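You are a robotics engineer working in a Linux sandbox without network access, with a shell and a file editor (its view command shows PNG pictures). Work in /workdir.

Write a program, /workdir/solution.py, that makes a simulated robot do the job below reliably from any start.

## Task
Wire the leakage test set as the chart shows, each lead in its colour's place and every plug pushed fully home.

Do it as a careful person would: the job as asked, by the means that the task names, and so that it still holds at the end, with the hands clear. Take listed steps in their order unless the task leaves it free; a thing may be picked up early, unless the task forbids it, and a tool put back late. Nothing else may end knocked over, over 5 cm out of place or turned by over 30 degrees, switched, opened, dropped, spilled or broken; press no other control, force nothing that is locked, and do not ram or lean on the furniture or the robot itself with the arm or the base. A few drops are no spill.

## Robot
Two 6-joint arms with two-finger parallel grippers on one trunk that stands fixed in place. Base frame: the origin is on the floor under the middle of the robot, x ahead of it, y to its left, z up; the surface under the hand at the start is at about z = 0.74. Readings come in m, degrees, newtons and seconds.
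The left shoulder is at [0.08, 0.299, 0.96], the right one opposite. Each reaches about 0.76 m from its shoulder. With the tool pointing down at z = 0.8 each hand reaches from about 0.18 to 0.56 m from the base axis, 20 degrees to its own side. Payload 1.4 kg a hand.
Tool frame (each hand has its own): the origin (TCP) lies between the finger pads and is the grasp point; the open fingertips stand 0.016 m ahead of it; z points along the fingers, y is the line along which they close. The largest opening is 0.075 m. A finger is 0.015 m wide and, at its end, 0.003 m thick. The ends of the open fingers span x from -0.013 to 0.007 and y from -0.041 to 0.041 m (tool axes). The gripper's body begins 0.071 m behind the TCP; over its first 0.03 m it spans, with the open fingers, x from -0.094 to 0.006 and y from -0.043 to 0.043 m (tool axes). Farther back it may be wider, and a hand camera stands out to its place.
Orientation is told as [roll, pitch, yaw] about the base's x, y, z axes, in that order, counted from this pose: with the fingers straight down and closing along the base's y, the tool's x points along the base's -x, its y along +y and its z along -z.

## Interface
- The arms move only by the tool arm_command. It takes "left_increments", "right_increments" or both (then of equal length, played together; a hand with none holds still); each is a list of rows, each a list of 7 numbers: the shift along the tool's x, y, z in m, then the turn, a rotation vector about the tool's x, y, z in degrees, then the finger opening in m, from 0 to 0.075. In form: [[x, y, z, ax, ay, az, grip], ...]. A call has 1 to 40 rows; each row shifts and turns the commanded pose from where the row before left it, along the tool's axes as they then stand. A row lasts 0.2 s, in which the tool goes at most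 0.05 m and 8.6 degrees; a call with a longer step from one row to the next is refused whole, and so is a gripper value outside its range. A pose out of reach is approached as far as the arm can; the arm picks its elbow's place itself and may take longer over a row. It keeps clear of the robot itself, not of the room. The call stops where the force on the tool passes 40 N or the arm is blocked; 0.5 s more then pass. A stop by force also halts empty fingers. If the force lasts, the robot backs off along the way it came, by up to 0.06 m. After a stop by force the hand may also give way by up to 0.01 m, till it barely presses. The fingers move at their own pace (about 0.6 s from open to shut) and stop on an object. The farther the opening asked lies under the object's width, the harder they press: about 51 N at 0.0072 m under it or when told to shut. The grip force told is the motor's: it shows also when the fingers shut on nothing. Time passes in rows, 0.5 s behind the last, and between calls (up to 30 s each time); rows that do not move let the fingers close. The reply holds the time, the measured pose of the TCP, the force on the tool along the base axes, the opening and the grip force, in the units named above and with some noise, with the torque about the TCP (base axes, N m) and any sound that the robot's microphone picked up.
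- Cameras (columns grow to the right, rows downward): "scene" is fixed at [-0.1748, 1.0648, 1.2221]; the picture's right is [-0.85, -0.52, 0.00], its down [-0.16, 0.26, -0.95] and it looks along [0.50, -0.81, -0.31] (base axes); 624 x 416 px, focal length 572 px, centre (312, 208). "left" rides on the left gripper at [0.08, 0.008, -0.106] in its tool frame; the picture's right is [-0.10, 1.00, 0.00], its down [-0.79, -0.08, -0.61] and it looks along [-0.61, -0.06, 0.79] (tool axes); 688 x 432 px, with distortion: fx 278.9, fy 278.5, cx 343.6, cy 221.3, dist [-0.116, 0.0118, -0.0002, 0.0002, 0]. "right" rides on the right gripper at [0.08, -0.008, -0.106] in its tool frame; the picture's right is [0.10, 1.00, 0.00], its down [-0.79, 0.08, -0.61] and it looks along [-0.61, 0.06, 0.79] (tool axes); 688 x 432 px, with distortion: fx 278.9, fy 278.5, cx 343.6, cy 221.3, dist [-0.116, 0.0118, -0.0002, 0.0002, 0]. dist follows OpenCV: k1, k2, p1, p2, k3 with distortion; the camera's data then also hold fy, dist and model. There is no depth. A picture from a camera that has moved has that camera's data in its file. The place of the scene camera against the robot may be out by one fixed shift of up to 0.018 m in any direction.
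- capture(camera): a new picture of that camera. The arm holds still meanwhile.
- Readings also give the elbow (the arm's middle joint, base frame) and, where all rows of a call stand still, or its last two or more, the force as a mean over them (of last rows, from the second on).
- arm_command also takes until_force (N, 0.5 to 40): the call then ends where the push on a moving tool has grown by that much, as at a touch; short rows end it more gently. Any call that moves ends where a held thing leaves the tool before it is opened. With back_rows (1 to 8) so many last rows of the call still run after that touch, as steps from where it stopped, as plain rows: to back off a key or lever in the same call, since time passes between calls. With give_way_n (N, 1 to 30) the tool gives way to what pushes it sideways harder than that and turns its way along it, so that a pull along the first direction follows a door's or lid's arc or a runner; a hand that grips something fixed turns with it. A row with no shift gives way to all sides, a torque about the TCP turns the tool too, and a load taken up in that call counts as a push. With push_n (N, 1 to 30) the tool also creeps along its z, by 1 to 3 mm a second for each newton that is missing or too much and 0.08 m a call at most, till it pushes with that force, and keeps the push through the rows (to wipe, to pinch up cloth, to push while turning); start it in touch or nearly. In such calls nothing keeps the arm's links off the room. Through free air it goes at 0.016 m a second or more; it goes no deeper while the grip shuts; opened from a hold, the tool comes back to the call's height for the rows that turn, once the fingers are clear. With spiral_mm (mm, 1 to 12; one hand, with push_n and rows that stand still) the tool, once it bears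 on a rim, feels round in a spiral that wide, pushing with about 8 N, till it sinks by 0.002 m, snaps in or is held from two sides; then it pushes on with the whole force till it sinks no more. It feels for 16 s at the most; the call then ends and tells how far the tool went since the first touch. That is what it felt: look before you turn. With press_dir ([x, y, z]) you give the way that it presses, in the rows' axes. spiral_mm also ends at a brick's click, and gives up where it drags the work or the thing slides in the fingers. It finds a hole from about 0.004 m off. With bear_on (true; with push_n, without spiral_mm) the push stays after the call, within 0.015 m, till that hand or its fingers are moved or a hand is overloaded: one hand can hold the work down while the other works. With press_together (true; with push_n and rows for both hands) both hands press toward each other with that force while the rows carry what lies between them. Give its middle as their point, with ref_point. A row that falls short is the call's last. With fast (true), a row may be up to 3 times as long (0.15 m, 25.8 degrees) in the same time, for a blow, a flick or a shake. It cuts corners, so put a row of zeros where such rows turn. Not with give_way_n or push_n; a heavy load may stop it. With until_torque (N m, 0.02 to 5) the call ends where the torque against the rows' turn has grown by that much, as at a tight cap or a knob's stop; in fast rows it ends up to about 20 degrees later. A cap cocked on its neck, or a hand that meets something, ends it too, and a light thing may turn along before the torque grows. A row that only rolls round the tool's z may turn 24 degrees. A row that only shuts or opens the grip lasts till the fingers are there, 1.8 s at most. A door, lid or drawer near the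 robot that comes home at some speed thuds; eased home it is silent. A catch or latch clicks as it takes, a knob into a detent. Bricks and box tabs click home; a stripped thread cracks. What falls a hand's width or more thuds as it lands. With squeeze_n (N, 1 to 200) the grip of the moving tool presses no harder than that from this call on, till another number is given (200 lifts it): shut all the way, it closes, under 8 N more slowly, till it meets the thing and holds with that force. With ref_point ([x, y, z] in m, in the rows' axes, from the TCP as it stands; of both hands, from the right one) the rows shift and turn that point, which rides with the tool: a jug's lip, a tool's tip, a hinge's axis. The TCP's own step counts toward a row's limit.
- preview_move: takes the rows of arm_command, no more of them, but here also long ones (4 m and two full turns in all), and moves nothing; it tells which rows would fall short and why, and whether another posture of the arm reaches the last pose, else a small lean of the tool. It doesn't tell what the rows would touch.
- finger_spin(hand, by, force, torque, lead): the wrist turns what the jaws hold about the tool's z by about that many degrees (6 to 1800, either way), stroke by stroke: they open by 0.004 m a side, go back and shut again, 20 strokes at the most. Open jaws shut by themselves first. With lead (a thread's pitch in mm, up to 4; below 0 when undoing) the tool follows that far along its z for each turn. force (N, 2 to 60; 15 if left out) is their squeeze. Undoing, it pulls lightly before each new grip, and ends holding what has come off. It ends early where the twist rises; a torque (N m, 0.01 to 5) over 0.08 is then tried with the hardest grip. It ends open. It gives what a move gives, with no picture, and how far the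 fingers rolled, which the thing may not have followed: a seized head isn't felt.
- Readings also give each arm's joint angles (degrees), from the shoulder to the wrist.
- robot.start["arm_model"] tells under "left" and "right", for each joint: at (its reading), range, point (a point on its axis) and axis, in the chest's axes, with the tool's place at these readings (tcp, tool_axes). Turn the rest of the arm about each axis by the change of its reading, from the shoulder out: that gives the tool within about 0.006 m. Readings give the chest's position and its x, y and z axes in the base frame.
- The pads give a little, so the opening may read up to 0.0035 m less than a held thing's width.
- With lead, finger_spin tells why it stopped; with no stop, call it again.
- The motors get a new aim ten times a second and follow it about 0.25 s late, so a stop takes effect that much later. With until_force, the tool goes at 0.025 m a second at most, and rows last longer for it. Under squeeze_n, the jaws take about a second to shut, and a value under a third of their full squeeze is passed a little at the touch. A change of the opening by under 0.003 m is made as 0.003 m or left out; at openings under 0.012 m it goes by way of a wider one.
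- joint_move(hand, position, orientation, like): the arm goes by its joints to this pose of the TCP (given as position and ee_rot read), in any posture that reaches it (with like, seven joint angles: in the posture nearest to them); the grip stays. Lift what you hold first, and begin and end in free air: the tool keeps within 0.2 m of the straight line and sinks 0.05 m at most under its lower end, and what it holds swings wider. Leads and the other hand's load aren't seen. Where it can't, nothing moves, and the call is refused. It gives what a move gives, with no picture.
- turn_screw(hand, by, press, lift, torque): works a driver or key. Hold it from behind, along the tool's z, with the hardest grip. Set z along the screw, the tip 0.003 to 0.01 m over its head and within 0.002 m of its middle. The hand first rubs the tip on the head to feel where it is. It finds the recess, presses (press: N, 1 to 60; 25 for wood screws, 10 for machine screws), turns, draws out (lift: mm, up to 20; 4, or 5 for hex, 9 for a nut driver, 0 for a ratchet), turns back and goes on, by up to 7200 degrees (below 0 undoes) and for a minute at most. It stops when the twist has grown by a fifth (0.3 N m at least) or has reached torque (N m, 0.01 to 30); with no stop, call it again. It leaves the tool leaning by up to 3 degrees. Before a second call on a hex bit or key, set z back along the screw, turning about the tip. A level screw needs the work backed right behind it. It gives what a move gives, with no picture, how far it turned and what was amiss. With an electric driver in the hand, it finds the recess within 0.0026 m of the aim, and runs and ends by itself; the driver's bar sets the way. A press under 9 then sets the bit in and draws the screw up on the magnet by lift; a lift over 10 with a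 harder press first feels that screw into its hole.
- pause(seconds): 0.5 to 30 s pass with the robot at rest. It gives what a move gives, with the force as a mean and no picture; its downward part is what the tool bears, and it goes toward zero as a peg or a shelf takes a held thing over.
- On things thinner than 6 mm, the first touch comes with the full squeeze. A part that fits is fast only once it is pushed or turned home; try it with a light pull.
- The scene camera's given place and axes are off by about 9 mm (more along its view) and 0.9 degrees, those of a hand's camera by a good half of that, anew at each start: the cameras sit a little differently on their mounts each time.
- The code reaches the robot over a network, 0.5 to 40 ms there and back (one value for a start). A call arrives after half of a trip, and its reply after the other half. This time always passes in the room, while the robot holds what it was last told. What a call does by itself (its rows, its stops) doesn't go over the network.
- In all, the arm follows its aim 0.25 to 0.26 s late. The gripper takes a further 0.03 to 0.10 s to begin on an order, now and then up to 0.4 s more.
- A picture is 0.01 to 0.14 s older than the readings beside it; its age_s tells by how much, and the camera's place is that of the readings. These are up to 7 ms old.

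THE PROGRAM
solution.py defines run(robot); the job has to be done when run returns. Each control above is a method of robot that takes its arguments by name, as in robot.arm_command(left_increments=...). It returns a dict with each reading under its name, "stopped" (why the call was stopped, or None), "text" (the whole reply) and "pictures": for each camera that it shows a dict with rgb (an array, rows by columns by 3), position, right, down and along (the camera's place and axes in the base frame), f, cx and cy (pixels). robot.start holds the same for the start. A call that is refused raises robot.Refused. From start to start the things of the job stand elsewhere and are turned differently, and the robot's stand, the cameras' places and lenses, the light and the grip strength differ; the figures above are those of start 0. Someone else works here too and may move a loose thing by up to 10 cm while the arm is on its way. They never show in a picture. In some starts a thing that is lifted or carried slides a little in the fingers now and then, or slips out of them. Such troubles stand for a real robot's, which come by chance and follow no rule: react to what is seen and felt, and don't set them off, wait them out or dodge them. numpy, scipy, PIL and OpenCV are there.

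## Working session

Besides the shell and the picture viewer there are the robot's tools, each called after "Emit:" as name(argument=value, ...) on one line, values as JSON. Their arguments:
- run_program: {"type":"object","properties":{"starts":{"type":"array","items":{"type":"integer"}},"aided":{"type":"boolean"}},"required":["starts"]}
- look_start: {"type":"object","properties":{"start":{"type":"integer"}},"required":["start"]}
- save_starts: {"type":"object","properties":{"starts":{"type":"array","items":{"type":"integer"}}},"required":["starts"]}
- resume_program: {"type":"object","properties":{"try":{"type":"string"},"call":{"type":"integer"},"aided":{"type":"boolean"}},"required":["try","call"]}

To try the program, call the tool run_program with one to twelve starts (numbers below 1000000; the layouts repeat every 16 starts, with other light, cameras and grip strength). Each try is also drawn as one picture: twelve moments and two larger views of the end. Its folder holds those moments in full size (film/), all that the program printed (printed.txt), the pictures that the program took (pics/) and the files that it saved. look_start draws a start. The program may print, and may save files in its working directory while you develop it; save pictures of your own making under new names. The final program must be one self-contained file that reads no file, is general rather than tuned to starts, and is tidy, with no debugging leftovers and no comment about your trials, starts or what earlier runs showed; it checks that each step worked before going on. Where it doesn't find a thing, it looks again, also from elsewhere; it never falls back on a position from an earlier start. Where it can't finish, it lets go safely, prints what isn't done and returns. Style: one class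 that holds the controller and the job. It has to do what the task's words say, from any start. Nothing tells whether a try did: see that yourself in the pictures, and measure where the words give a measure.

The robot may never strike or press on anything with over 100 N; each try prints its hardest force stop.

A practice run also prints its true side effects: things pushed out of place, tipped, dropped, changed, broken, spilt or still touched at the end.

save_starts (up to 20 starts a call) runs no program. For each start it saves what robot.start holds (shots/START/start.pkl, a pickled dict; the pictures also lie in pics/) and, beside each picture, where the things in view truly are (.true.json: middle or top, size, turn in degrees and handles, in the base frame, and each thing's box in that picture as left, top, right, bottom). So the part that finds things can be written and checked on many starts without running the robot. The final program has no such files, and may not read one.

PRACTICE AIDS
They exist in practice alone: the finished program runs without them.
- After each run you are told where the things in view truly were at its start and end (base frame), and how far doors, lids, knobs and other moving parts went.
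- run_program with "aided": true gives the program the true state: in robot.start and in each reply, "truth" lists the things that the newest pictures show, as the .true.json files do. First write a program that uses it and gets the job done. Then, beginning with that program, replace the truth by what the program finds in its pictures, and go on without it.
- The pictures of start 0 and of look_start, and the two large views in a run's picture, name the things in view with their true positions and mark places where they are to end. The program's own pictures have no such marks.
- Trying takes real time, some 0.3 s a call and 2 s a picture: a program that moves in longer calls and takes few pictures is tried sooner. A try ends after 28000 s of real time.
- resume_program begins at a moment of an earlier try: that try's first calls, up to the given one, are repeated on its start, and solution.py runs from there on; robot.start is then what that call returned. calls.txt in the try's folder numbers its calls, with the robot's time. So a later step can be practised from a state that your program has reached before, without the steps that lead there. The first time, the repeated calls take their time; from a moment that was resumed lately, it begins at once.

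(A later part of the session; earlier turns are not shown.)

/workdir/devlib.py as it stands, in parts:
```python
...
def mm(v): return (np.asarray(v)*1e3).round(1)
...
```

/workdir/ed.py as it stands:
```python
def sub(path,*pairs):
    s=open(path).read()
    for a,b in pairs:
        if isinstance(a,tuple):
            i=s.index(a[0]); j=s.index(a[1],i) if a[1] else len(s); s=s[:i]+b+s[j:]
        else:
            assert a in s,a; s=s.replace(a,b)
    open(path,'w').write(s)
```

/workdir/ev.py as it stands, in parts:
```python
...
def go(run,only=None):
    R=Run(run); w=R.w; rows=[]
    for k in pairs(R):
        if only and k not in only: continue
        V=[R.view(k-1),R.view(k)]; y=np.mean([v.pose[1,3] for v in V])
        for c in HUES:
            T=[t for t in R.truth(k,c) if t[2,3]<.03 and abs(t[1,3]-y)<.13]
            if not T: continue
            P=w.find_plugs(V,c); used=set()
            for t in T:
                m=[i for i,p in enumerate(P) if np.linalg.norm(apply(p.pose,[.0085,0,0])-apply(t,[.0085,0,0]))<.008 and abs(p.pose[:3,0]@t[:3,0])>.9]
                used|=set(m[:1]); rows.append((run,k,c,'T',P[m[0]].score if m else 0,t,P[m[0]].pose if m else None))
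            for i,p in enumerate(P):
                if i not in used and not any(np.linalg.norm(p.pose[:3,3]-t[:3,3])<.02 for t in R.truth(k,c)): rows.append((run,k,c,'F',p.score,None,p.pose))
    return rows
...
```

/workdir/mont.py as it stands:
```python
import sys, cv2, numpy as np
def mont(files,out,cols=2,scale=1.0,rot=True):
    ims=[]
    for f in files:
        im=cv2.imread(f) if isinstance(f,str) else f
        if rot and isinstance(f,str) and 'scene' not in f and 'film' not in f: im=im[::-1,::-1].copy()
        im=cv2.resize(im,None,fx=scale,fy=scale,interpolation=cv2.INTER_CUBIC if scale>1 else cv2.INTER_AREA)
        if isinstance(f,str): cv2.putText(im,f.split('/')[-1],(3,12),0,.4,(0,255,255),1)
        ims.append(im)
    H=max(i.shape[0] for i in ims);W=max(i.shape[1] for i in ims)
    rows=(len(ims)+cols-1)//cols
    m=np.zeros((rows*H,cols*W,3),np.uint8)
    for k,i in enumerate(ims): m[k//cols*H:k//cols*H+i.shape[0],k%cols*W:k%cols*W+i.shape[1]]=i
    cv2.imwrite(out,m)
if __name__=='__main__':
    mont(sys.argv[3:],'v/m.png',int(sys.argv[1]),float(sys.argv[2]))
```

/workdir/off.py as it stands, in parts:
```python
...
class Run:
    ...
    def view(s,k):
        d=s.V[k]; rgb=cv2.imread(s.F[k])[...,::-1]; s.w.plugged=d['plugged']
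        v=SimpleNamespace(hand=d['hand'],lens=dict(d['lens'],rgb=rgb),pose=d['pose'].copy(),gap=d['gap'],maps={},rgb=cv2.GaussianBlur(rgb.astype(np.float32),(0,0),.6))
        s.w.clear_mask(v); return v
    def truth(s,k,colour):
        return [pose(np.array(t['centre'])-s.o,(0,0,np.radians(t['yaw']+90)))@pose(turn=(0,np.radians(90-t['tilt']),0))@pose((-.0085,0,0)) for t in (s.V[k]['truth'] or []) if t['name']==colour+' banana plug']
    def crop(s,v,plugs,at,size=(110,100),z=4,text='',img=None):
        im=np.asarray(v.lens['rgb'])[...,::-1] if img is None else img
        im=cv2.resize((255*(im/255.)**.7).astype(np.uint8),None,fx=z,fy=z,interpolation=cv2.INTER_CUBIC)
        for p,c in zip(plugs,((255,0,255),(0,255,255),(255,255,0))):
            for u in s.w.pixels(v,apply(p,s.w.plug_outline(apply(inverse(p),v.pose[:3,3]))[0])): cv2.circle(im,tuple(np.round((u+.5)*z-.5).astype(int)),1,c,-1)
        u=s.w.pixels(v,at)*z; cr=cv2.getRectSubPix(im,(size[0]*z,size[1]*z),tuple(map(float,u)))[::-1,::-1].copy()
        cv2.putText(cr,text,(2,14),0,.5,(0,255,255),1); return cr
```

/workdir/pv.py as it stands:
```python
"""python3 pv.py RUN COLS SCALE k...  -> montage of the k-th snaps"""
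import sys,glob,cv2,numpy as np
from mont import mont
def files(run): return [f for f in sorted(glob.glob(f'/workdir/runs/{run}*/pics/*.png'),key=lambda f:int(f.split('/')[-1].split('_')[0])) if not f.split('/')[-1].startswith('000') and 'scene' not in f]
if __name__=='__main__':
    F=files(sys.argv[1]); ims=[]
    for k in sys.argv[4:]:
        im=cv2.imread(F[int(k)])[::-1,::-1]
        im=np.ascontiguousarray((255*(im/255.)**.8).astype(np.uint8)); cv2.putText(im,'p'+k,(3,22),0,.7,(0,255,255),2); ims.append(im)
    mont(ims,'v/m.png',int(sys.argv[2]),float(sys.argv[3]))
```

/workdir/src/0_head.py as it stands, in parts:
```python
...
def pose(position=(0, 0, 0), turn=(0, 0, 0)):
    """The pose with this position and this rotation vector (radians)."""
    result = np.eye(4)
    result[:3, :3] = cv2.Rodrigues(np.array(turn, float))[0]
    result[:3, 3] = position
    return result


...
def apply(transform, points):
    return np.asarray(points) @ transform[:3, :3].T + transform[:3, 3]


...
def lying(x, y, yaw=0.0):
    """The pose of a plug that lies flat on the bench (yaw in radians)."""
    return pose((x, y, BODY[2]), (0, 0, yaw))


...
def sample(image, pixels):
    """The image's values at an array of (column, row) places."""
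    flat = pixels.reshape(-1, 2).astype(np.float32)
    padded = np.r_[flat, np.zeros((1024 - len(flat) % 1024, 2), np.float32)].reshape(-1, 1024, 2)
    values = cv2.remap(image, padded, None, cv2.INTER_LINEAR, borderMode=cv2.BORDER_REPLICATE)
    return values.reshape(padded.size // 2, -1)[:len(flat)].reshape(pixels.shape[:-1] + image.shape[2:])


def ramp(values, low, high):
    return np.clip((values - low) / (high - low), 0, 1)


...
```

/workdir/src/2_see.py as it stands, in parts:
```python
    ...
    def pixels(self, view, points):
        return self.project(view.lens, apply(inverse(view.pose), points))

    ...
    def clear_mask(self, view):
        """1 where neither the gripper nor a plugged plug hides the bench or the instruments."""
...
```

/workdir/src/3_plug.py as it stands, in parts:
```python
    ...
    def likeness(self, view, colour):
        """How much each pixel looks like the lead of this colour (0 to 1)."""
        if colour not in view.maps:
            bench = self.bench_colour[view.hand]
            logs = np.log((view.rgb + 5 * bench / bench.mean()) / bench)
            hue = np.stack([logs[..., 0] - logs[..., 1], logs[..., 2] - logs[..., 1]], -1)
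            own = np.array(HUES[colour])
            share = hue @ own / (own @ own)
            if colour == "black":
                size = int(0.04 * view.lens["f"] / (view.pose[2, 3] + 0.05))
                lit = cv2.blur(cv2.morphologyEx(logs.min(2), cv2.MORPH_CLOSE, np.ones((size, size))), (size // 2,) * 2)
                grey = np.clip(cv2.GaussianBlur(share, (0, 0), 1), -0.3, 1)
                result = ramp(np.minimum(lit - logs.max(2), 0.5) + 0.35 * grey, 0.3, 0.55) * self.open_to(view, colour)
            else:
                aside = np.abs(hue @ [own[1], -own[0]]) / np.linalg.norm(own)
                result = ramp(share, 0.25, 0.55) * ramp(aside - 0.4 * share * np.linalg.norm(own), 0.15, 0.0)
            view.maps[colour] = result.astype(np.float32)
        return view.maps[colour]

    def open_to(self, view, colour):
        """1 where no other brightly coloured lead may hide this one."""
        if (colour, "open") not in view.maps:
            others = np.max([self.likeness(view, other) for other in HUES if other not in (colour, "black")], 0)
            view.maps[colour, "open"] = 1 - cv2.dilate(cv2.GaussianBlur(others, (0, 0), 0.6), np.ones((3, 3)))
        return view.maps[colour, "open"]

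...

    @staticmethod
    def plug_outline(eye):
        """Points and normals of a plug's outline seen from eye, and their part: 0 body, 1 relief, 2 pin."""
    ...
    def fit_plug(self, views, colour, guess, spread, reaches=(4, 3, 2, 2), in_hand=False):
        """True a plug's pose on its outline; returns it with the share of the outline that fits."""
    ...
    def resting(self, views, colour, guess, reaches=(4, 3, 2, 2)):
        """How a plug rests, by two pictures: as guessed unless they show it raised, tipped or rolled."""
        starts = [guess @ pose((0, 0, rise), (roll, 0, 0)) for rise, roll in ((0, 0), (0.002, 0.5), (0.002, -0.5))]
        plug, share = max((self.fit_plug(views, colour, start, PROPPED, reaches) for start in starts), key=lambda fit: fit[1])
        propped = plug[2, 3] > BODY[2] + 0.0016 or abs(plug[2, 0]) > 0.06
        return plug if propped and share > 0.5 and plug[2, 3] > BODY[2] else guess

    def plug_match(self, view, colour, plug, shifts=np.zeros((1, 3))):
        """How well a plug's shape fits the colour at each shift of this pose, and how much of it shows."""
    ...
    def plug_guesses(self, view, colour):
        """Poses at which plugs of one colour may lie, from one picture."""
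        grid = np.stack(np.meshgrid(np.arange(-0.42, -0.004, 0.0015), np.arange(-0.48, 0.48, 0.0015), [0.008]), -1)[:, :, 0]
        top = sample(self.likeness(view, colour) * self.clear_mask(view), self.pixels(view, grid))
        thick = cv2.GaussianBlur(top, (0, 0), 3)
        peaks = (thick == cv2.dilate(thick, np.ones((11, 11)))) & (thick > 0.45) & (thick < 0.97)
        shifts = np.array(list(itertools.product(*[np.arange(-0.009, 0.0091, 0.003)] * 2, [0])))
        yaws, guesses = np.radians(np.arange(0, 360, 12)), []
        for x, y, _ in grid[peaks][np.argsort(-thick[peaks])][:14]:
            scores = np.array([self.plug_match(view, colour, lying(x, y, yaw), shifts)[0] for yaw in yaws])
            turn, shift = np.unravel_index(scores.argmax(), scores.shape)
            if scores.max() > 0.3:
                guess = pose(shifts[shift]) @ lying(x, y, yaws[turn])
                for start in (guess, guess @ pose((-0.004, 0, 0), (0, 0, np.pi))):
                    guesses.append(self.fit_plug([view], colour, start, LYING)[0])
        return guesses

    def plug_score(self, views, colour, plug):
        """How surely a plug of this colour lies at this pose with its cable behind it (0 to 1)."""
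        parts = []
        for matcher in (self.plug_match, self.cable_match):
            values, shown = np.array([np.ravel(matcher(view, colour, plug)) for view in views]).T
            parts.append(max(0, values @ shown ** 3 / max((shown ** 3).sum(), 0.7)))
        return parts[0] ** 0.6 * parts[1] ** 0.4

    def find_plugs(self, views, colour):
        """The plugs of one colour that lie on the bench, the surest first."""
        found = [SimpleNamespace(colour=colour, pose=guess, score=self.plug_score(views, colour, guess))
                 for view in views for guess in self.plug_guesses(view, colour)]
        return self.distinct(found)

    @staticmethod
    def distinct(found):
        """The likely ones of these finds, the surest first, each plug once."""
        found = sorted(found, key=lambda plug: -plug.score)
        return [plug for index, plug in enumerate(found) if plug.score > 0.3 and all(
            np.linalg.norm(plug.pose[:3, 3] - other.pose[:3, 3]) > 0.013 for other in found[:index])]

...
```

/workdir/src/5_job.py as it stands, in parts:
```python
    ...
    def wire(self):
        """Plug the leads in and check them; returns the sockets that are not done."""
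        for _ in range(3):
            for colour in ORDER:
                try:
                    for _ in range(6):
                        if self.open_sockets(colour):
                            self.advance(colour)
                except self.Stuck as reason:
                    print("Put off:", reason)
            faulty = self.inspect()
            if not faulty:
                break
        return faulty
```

View /workdir/v/m.png

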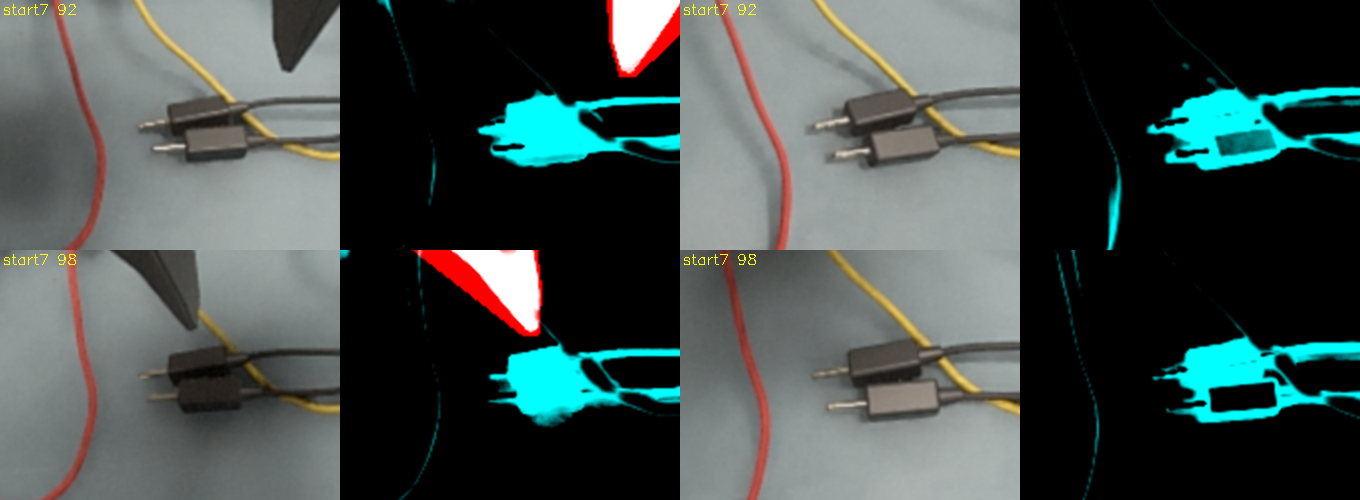

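```bash
cd /workdir; export OMP_NUM_THREADS=1; python3 - <<'E'
s=open('/workdir/off.py').read()
s=s.replace("    def crop(","""    def centres(s,k,colour):
        return [np.array(t['centre'])-s.o for t in (s.V[k]['truth'] or []) if t['name']==colour+' banana plug']
    def crop(""")
open('/workdir/off.py','w').write(s)
s=open('/workdir/ev.py').read()
s=s.replace("<.008 and abs(p.pose[:3,0]@t[:3,0])>.9]","<.008]").replace("np.linalg.norm(p.pose[:3,3]-t[:3,3])<.02 for t in R.truth(k,c)","np.linalg.norm(apply(p.pose,[.0085,0,0])-t)<.012 for t in R.centres(k,c)")
open('/workdir/ev.py','w').write(s)
E
cat > t6.py <<'E'
from off import *
ims=[]
for run,ks in (('014_start7',(18,19,21,98)),('014_start1',(18,20,109,123))):
    R=Run(run); w=R.w
    for k in ks:
        v=R.view(k); bench=w.bench_colour[v.hand]
        logs=np.log((cv2.GaussianBlur(v.rgb,(0,0),.8)+5*bench/bench.mean())/bench); hue=np.stack([logs[...,0]-logs[...,1],logs[...,2]-logs[...,1]],-1); own=np.array(HUES['black']); share=hue@own/(own@own)
        t=np.mean(R.centres(k,'black'),0); t[2]=0; t[0]-=.02
        ims.append(R.crop(v,[],t,(170,125),2,'%s %d'%(run[-6:],k)))
        ims.append(R.crop(v,[],t,(170,125),2,img=cv2.applyColorMap(np.clip((share+.5)*100,0,255).astype(np.uint8),cv2.COLORMAP_JET).astype(float)**(1/.7)/255**(1/.7-1)))
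mont(ims,'v/m.png',4,1.0)
E
python3 t6.py
```

```text
(no output)
```

View /workdir/v/m.png

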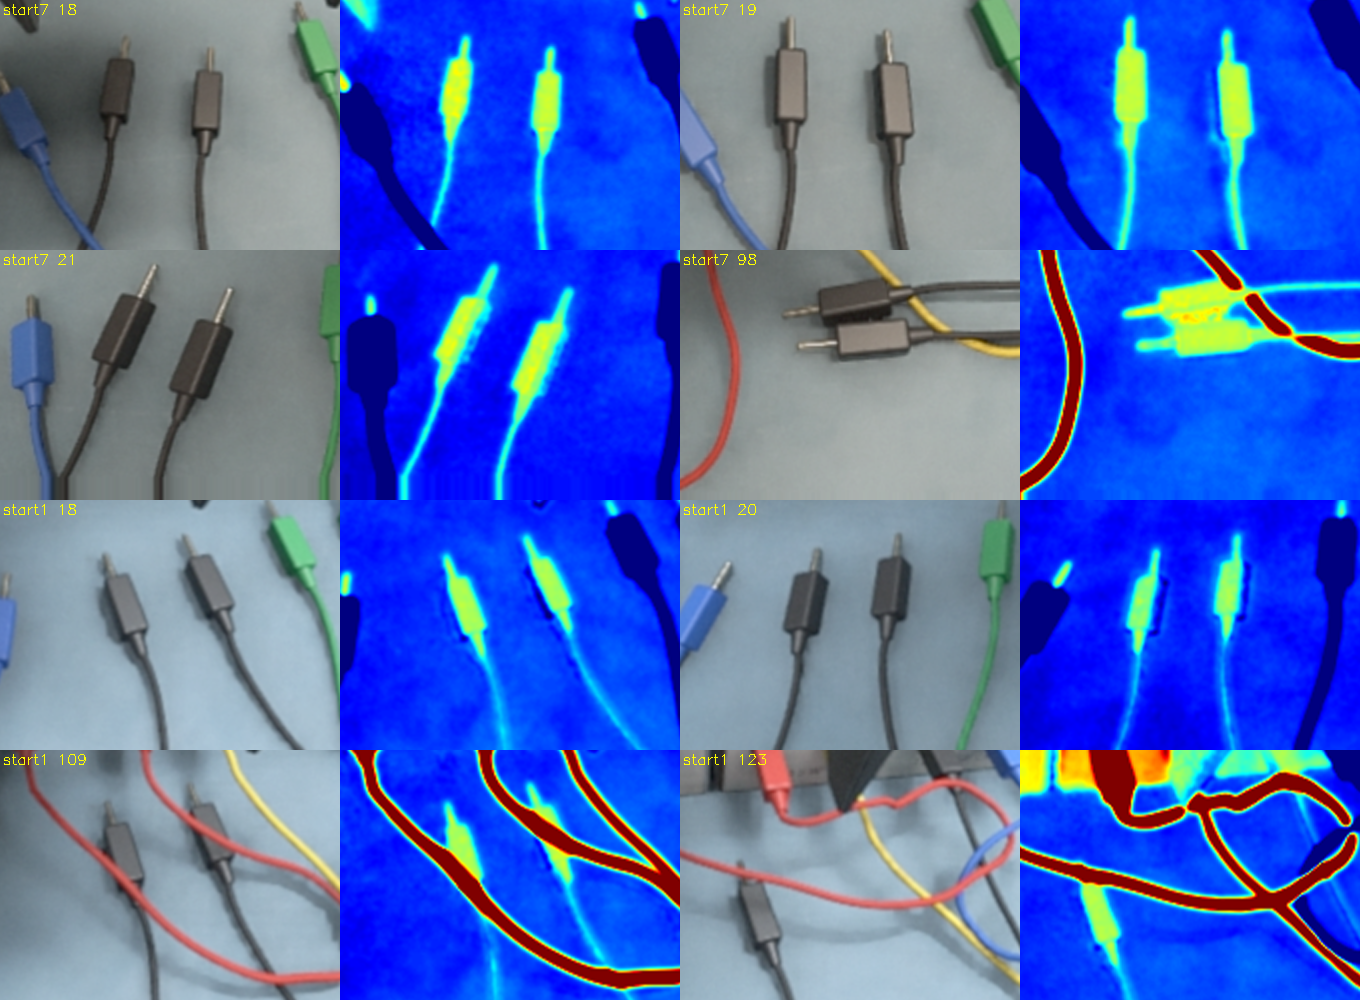

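```bash
cd /workdir; export OMP_NUM_THREADS=1; python3 - <<'E'
from ed import sub
sub('src/3_plug.py',
(("                grey = np.clip(cv2","            else:\n                aside"),'''                grey = np.clip(cv2.GaussianBlur(share, (0, 0), 0.8), -0.3, 1)
                ground = cv2.blur(cv2.morphologyEx(grey, cv2.MORPH_OPEN, np.ones((size, size))), (3, 3))
                dark = np.clip(lit - logs.max(2), 0, 0.5)
                result = ramp(dark + grey - 0.7 * np.maximum(ground, 0), 0.5, 0.8) * self.open_to(view, colour)
'''),
("        return parts[0] ** 0.6 * parts[1] ** 0.4","        return ramp(parts[0], 0.3, 0.9) * (0.4 + 0.6 * parts[1])"),
(("        found = [SimpleNamespace(colour=colour, pose=guess","    @staticmethod\n    def distinct"),'''        def rated(poses):
            return [SimpleNamespace(colour=colour, pose=plug, score=self.plug_score(views, colour, plug)) for plug in poses]

        flat = self.distinct(rated(guess for view in views for guess in self.plug_guesses(view, colour)), 0.05)[:6]
        return self.distinct(flat + rated(self.resting(views, colour, plug.pose) for plug in flat))

'''),
("    def distinct(found):","    def distinct(found, least=0.25):"),
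("if plug.score > 0.3 and all(\n            np.linalg.norm(plug.pose[:3, 3] - other.pose[:3, 3]) > 0.013","if plug.score > least and all(\n            np.linalg.norm(plug.pose[:3, 3] - other.pose[:3, 3]) > 0.012"),
("(thick < 0.97)","(thick < 0.995)"))
E
time python3 ev.py 014_start1 014_start7
```

```text
[-1, 0.01, 0.4, 0.5, 0.6, 0.7, 0.8, 0.9, 2] 
T [13  5 12  4  2  1 10 52] 
F [0 4 0 0 0 0 0 0]
T 014_start7 48 black 0.00 [-146.3   83.8    7. ]
T 014_start7 72 black 0.00 [-146.3   83.8    7. ]
T 014_start7 92 black 0.00 [-141.9   29.4    7. ]
T 014_start7 92 black 0.00 [-125.3   50.8    9.6]
T 014_start7 94 black 0.00 [-141.9   29.4    7. ]
T 014_start7 94 black 0.00 [-125.3   50.8    9.6]
T 014_start7 96 black 0.00 [-125.3   50.8    9.6]
T 014_start7 98 black 0.00 [-141.9   29.4    7. ]
T 014_start7 98 black 0.00 [-125.3   50.8    9.6]
T 014_start7 102 black 0.00 [-142.8   29.     7. ]
T 014_start7 104 black 0.00 [-142.8   29.     7. ]
T 014_start7 108 black 0.00 [-142.8   29.     7. ]
F 014_start1 98 blue 0.33 [-125.1 -115.1    7. ]
F 014_start1 68 yellow 0.31 [-176.2 -122.8    7. ]
F 014_start1 68 yellow 0.28 [-184.1 -109.4    7. ]
F 014_start1 105 blue 0.25 [-120.7 -111.6    7. ]
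real	0m29.241s
user	0m56.628s
sys	0m0.229s
```

```bash
cd /workdir; export OMP_NUM_THREADS=1; cat > t7.py <<'E'
from off import *
rows=pickle.load(open('ev.pkl','rb')); rows=sorted([r for r in rows if r[3]=='T'],key=lambda r:r[4]); ims=[]; Rs={}
for i in map(int,sys.argv[1:]):
    run,k,c,_,q,t,p=rows[i]; R=Rs.setdefault(run,Run(run)); w=R.w; V=[R.view(k-1),R.view(k)]
    G=[g for v in V for g in w.plug_guesses(v,c) if np.linalg.norm(apply(g,[.0085,0,0])-apply(t,[.0085,0,0]))<.012]
    g=max(G,key=lambda g:sum(w.plug_match(v,c,g)[0][0] for v in V)) if G else t
    print(i,run,k,c,'%.2f'%q,len(G),*['%.2f/%.2f'%tuple(np.ravel(m(v,c,g))) for m in (w.plug_match,w.cable_match) for v in V])
    for v in V:
        ims.append(R.crop(v,[g],t[:3,3],(170,110),2,'%s %d'%(run[-6:],k))); ims.append(R.crop(v,[],t[:3,3],(170,110),2,img=np.dstack([255*w.likeness(v,c)]*2+[255*(1-w.clear_mask(v)*w.open_to(v,c))])))
mont(ims,'v/m.png',4,1.0)
E
python3 t7.py 0 2 8 16 22
```

```text
0 014_start7 48 black 0.00 2 0.70/0.60 0.80/0.59 0.92/0.73 0.30/0.24
2 014_start7 92 black 0.00 0 0.05/1.00 0.06/1.00 0.10/0.77 0.20/0.72
8 014_start7 98 black 0.00 0 0.15/0.99 0.27/0.99 0.01/0.86 0.04/0.37
16 014_start1 114 black 0.34 2 0.56/0.89 0.62/0.92 0.18/0.76 0.78/0.80
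22 014_start1 38 black 0.42 3 0.52/0.69 0.72/1.00 0.30/1.00 0.62/1.00
```

View /workdir/v/m.png

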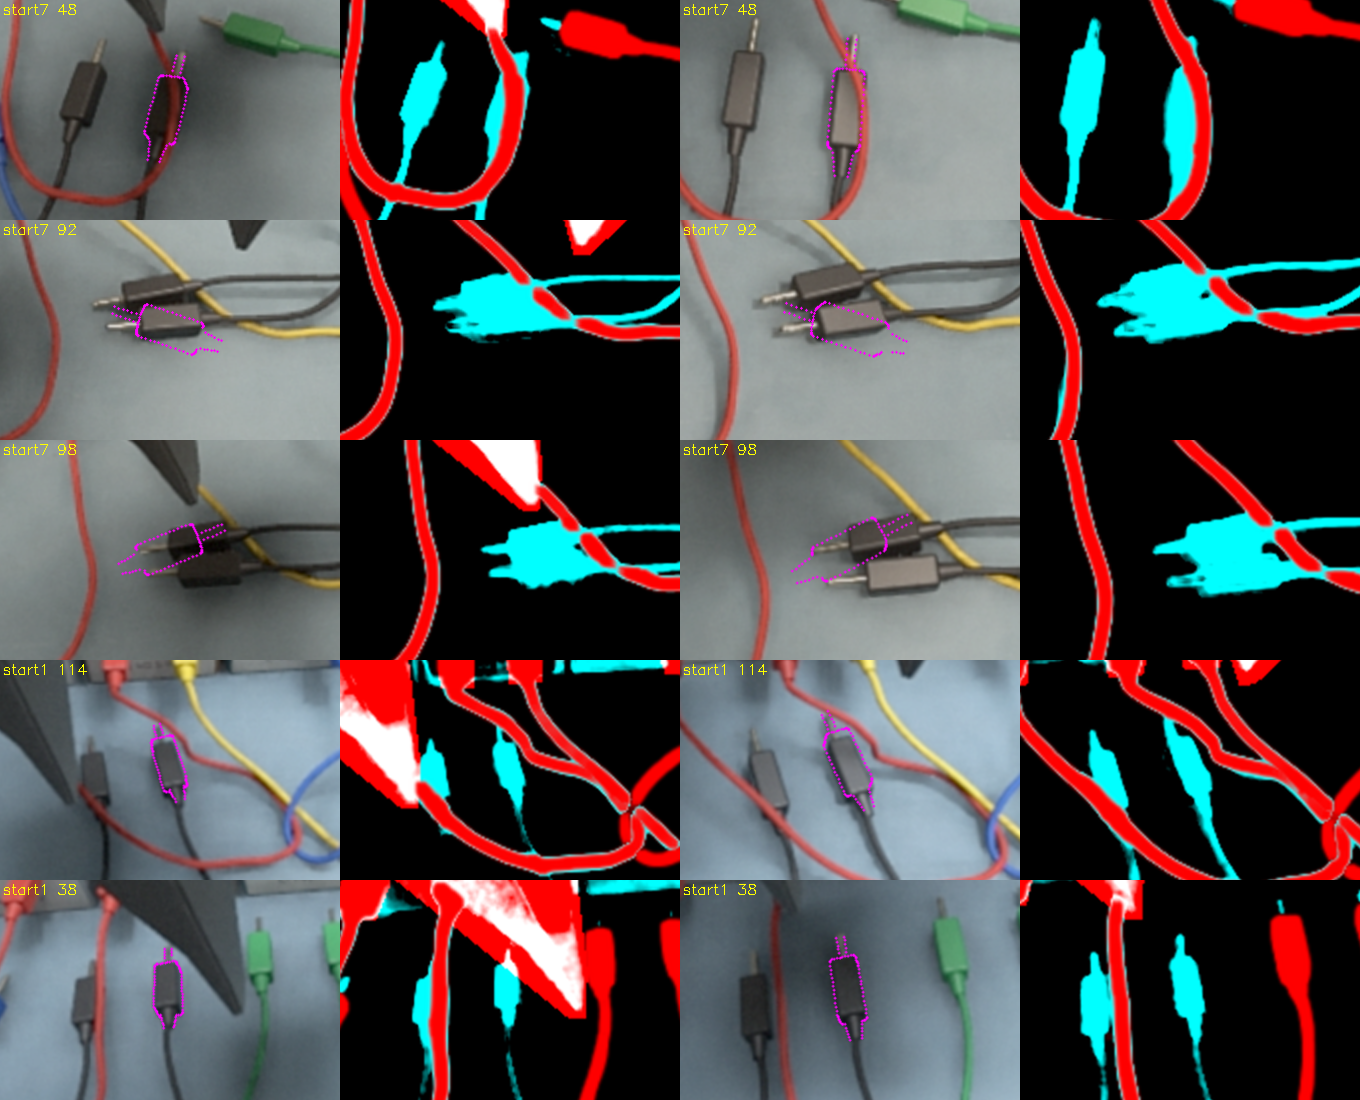

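```bash
cd /workdir; export OMP_NUM_THREADS=1; python3 - <<'E'
from ed import sub
sub('src/3_plug.py',
(("                dark = np.clip(lit","            else:\n                aside"),'''                dark = ramp(np.minimum(lit - logs.max(2), 0.45) + 0.35 * grey, 0.3, 0.55)
                result = np.maximum(dark, ramp(grey - np.maximum(ground, 0), 0.45, 0.7)) * self.open_to(view, colour)
'''),
(("            turn, shift = np.unravel_index","        return guesses"),'''            for _ in range(3):
                turn, shift = np.unravel_index(scores.argmax(), scores.shape)
                if scores.max() > 0.35:
                    guess = pose(shifts[shift]) @ lying(x, y, yaws[turn])
                    for start in (guess, guess @ pose((-0.004, 0, 0), (0, 0, np.pi))):
                        guesses.append(self.fit_plug([view], colour, start, LYING)[0])
                alike = np.abs(np.sin(yaws - yaws[turn]))[:, None] < 0.7
                scores[alike & (np.abs((shifts - shifts[shift]) @ lying(0, 0, yaws[turn])[:3, 1]) < 0.008)] = 0
'''),
("max((shown ** 3).sum(), 0.7)","max((shown ** 3).sum(), 0.4)"))
E
time python3 ev.py 014_start1 014_start7; python3 t7.py 0 1 2 3 4
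```

```text
[-1, 0.01, 0.4, 0.5, 0.6, 0.7, 0.8, 0.9, 2] 
T [15  2  6  7  4  2 12 51] 
F [0 7 0 0 0 0 0 0]
T 014_start7 72 black 0.00 [-146.3   83.8    7. ]
T 014_start7 92 black 0.00 [-141.9   29.4    7. ]
T 014_start7 92 black 0.00 [-125.3   50.8    9.6]
T 014_start7 94 black 0.00 [-141.9   29.4    7. ]
T 014_start7 94 black 0.00 [-125.3   50.8    9.6]
T 014_start7 96 black 0.00 [-125.3   50.8    9.6]
T 014_start7 98 black 0.00 [-141.9   29.4    7. ]
T 014_start7 98 black 0.00 [-125.3   50.8    9.6]
T 014_start7 102 black 0.00 [-142.8   29.     7. ]
T 014_start7 102 black 0.00 [-120.6   52.3   10.7]
T 014_start7 104 black 0.00 [-142.8   29.     7. ]
T 014_start7 104 black 0.00 [-120.6   52.3   10.7]
F 014_start7 108 black 0.38 [-116.5 -114.3    7. ]
F 014_start1 98 blue 0.33 [-125.1 -115.1    7. ]
F 014_start1 68 yellow 0.31 [-176.2 -122.8    7. ]
F 014_start1 68 yellow 0.28 [-184.1 -109.4    7. ]
F 014_start7 106 black 0.27 [-124.2 -105.6   14.2]
F 014_start7 72 black 0.26 [-31.6 286.4   7. ]
F 014_start1 105 blue 0.25 [-120.7 -111.6    7. ]
0 014_start7 72 black 0.00 3 0.45/0.86 0.40/0.98 0.98/0.83 0.96/0.47
1 014_start7 92 black 0.00 0 0.03/1.00 0.04/1.00 0.12/0.77 0.20/0.72
2 014_start7 92 black 0.00 0 0.24/0.99 0.19/0.99 0.03/0.85 0.51/0.54
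3 014_start7 94 black 0.00 0 0.02/1.00 0.05/1.00 0.10/0.76 0.23/0.72
4 014_start7 94 black 0.00 0 0.25/0.99 0.15/0.99 0.04/0.36 0.46/0.54
real	0m51.747s
user	1m36.550s
sys	0m0.380s
```

```bash
cd /workdir; export OMP_NUM_THREADS=1; cat > t6.py <<'E'
from off import *
R=Run('014_start7'); w=R.w; ims=[]
for k in (92,72):
    v=R.view(k); colour='black'
    grid = np.stack(np.meshgrid(np.arange(-0.42, -0.004, 0.0015), np.arange(-0.48, 0.48, 0.0015), [0.008]), -1)[:, :, 0]
    top = sample(w.likeness(v, colour) * w.clear_mask(v), w.pixels(v, grid)); thick = cv2.GaussianBlur(top, (0, 0), 3)
    peaks = (thick == cv2.dilate(thick, np.ones((11, 11)))) & (thick > 0.45)
    print([(mm(g[:2]).round().tolist(),round(float(t),3)) for g,t in zip(grid[peaks],thick[peaks]) if t>.8][:30],peaks.sum())
    ims.append(cv2.resize(np.dstack([255*top.T[::-1,::-1]]*3).astype(np.uint8),None,fx=1,fy=1))
    ims.append(sample(v.rgb,w.pixels(v,grid)).transpose(1,0,2)[::-1,::-1,::-1].astype(np.uint8).copy())
mont(ims,'v/m.png',2,1.0)
E
python3 t6.py
```

```text
[([-27.0, -369.0], 0.924), ([-129.0, 34.0], 1.0)] 13
[([-146.0, 82.0], 0.927), ([-135.0, 129.0], 0.955)] 7
```

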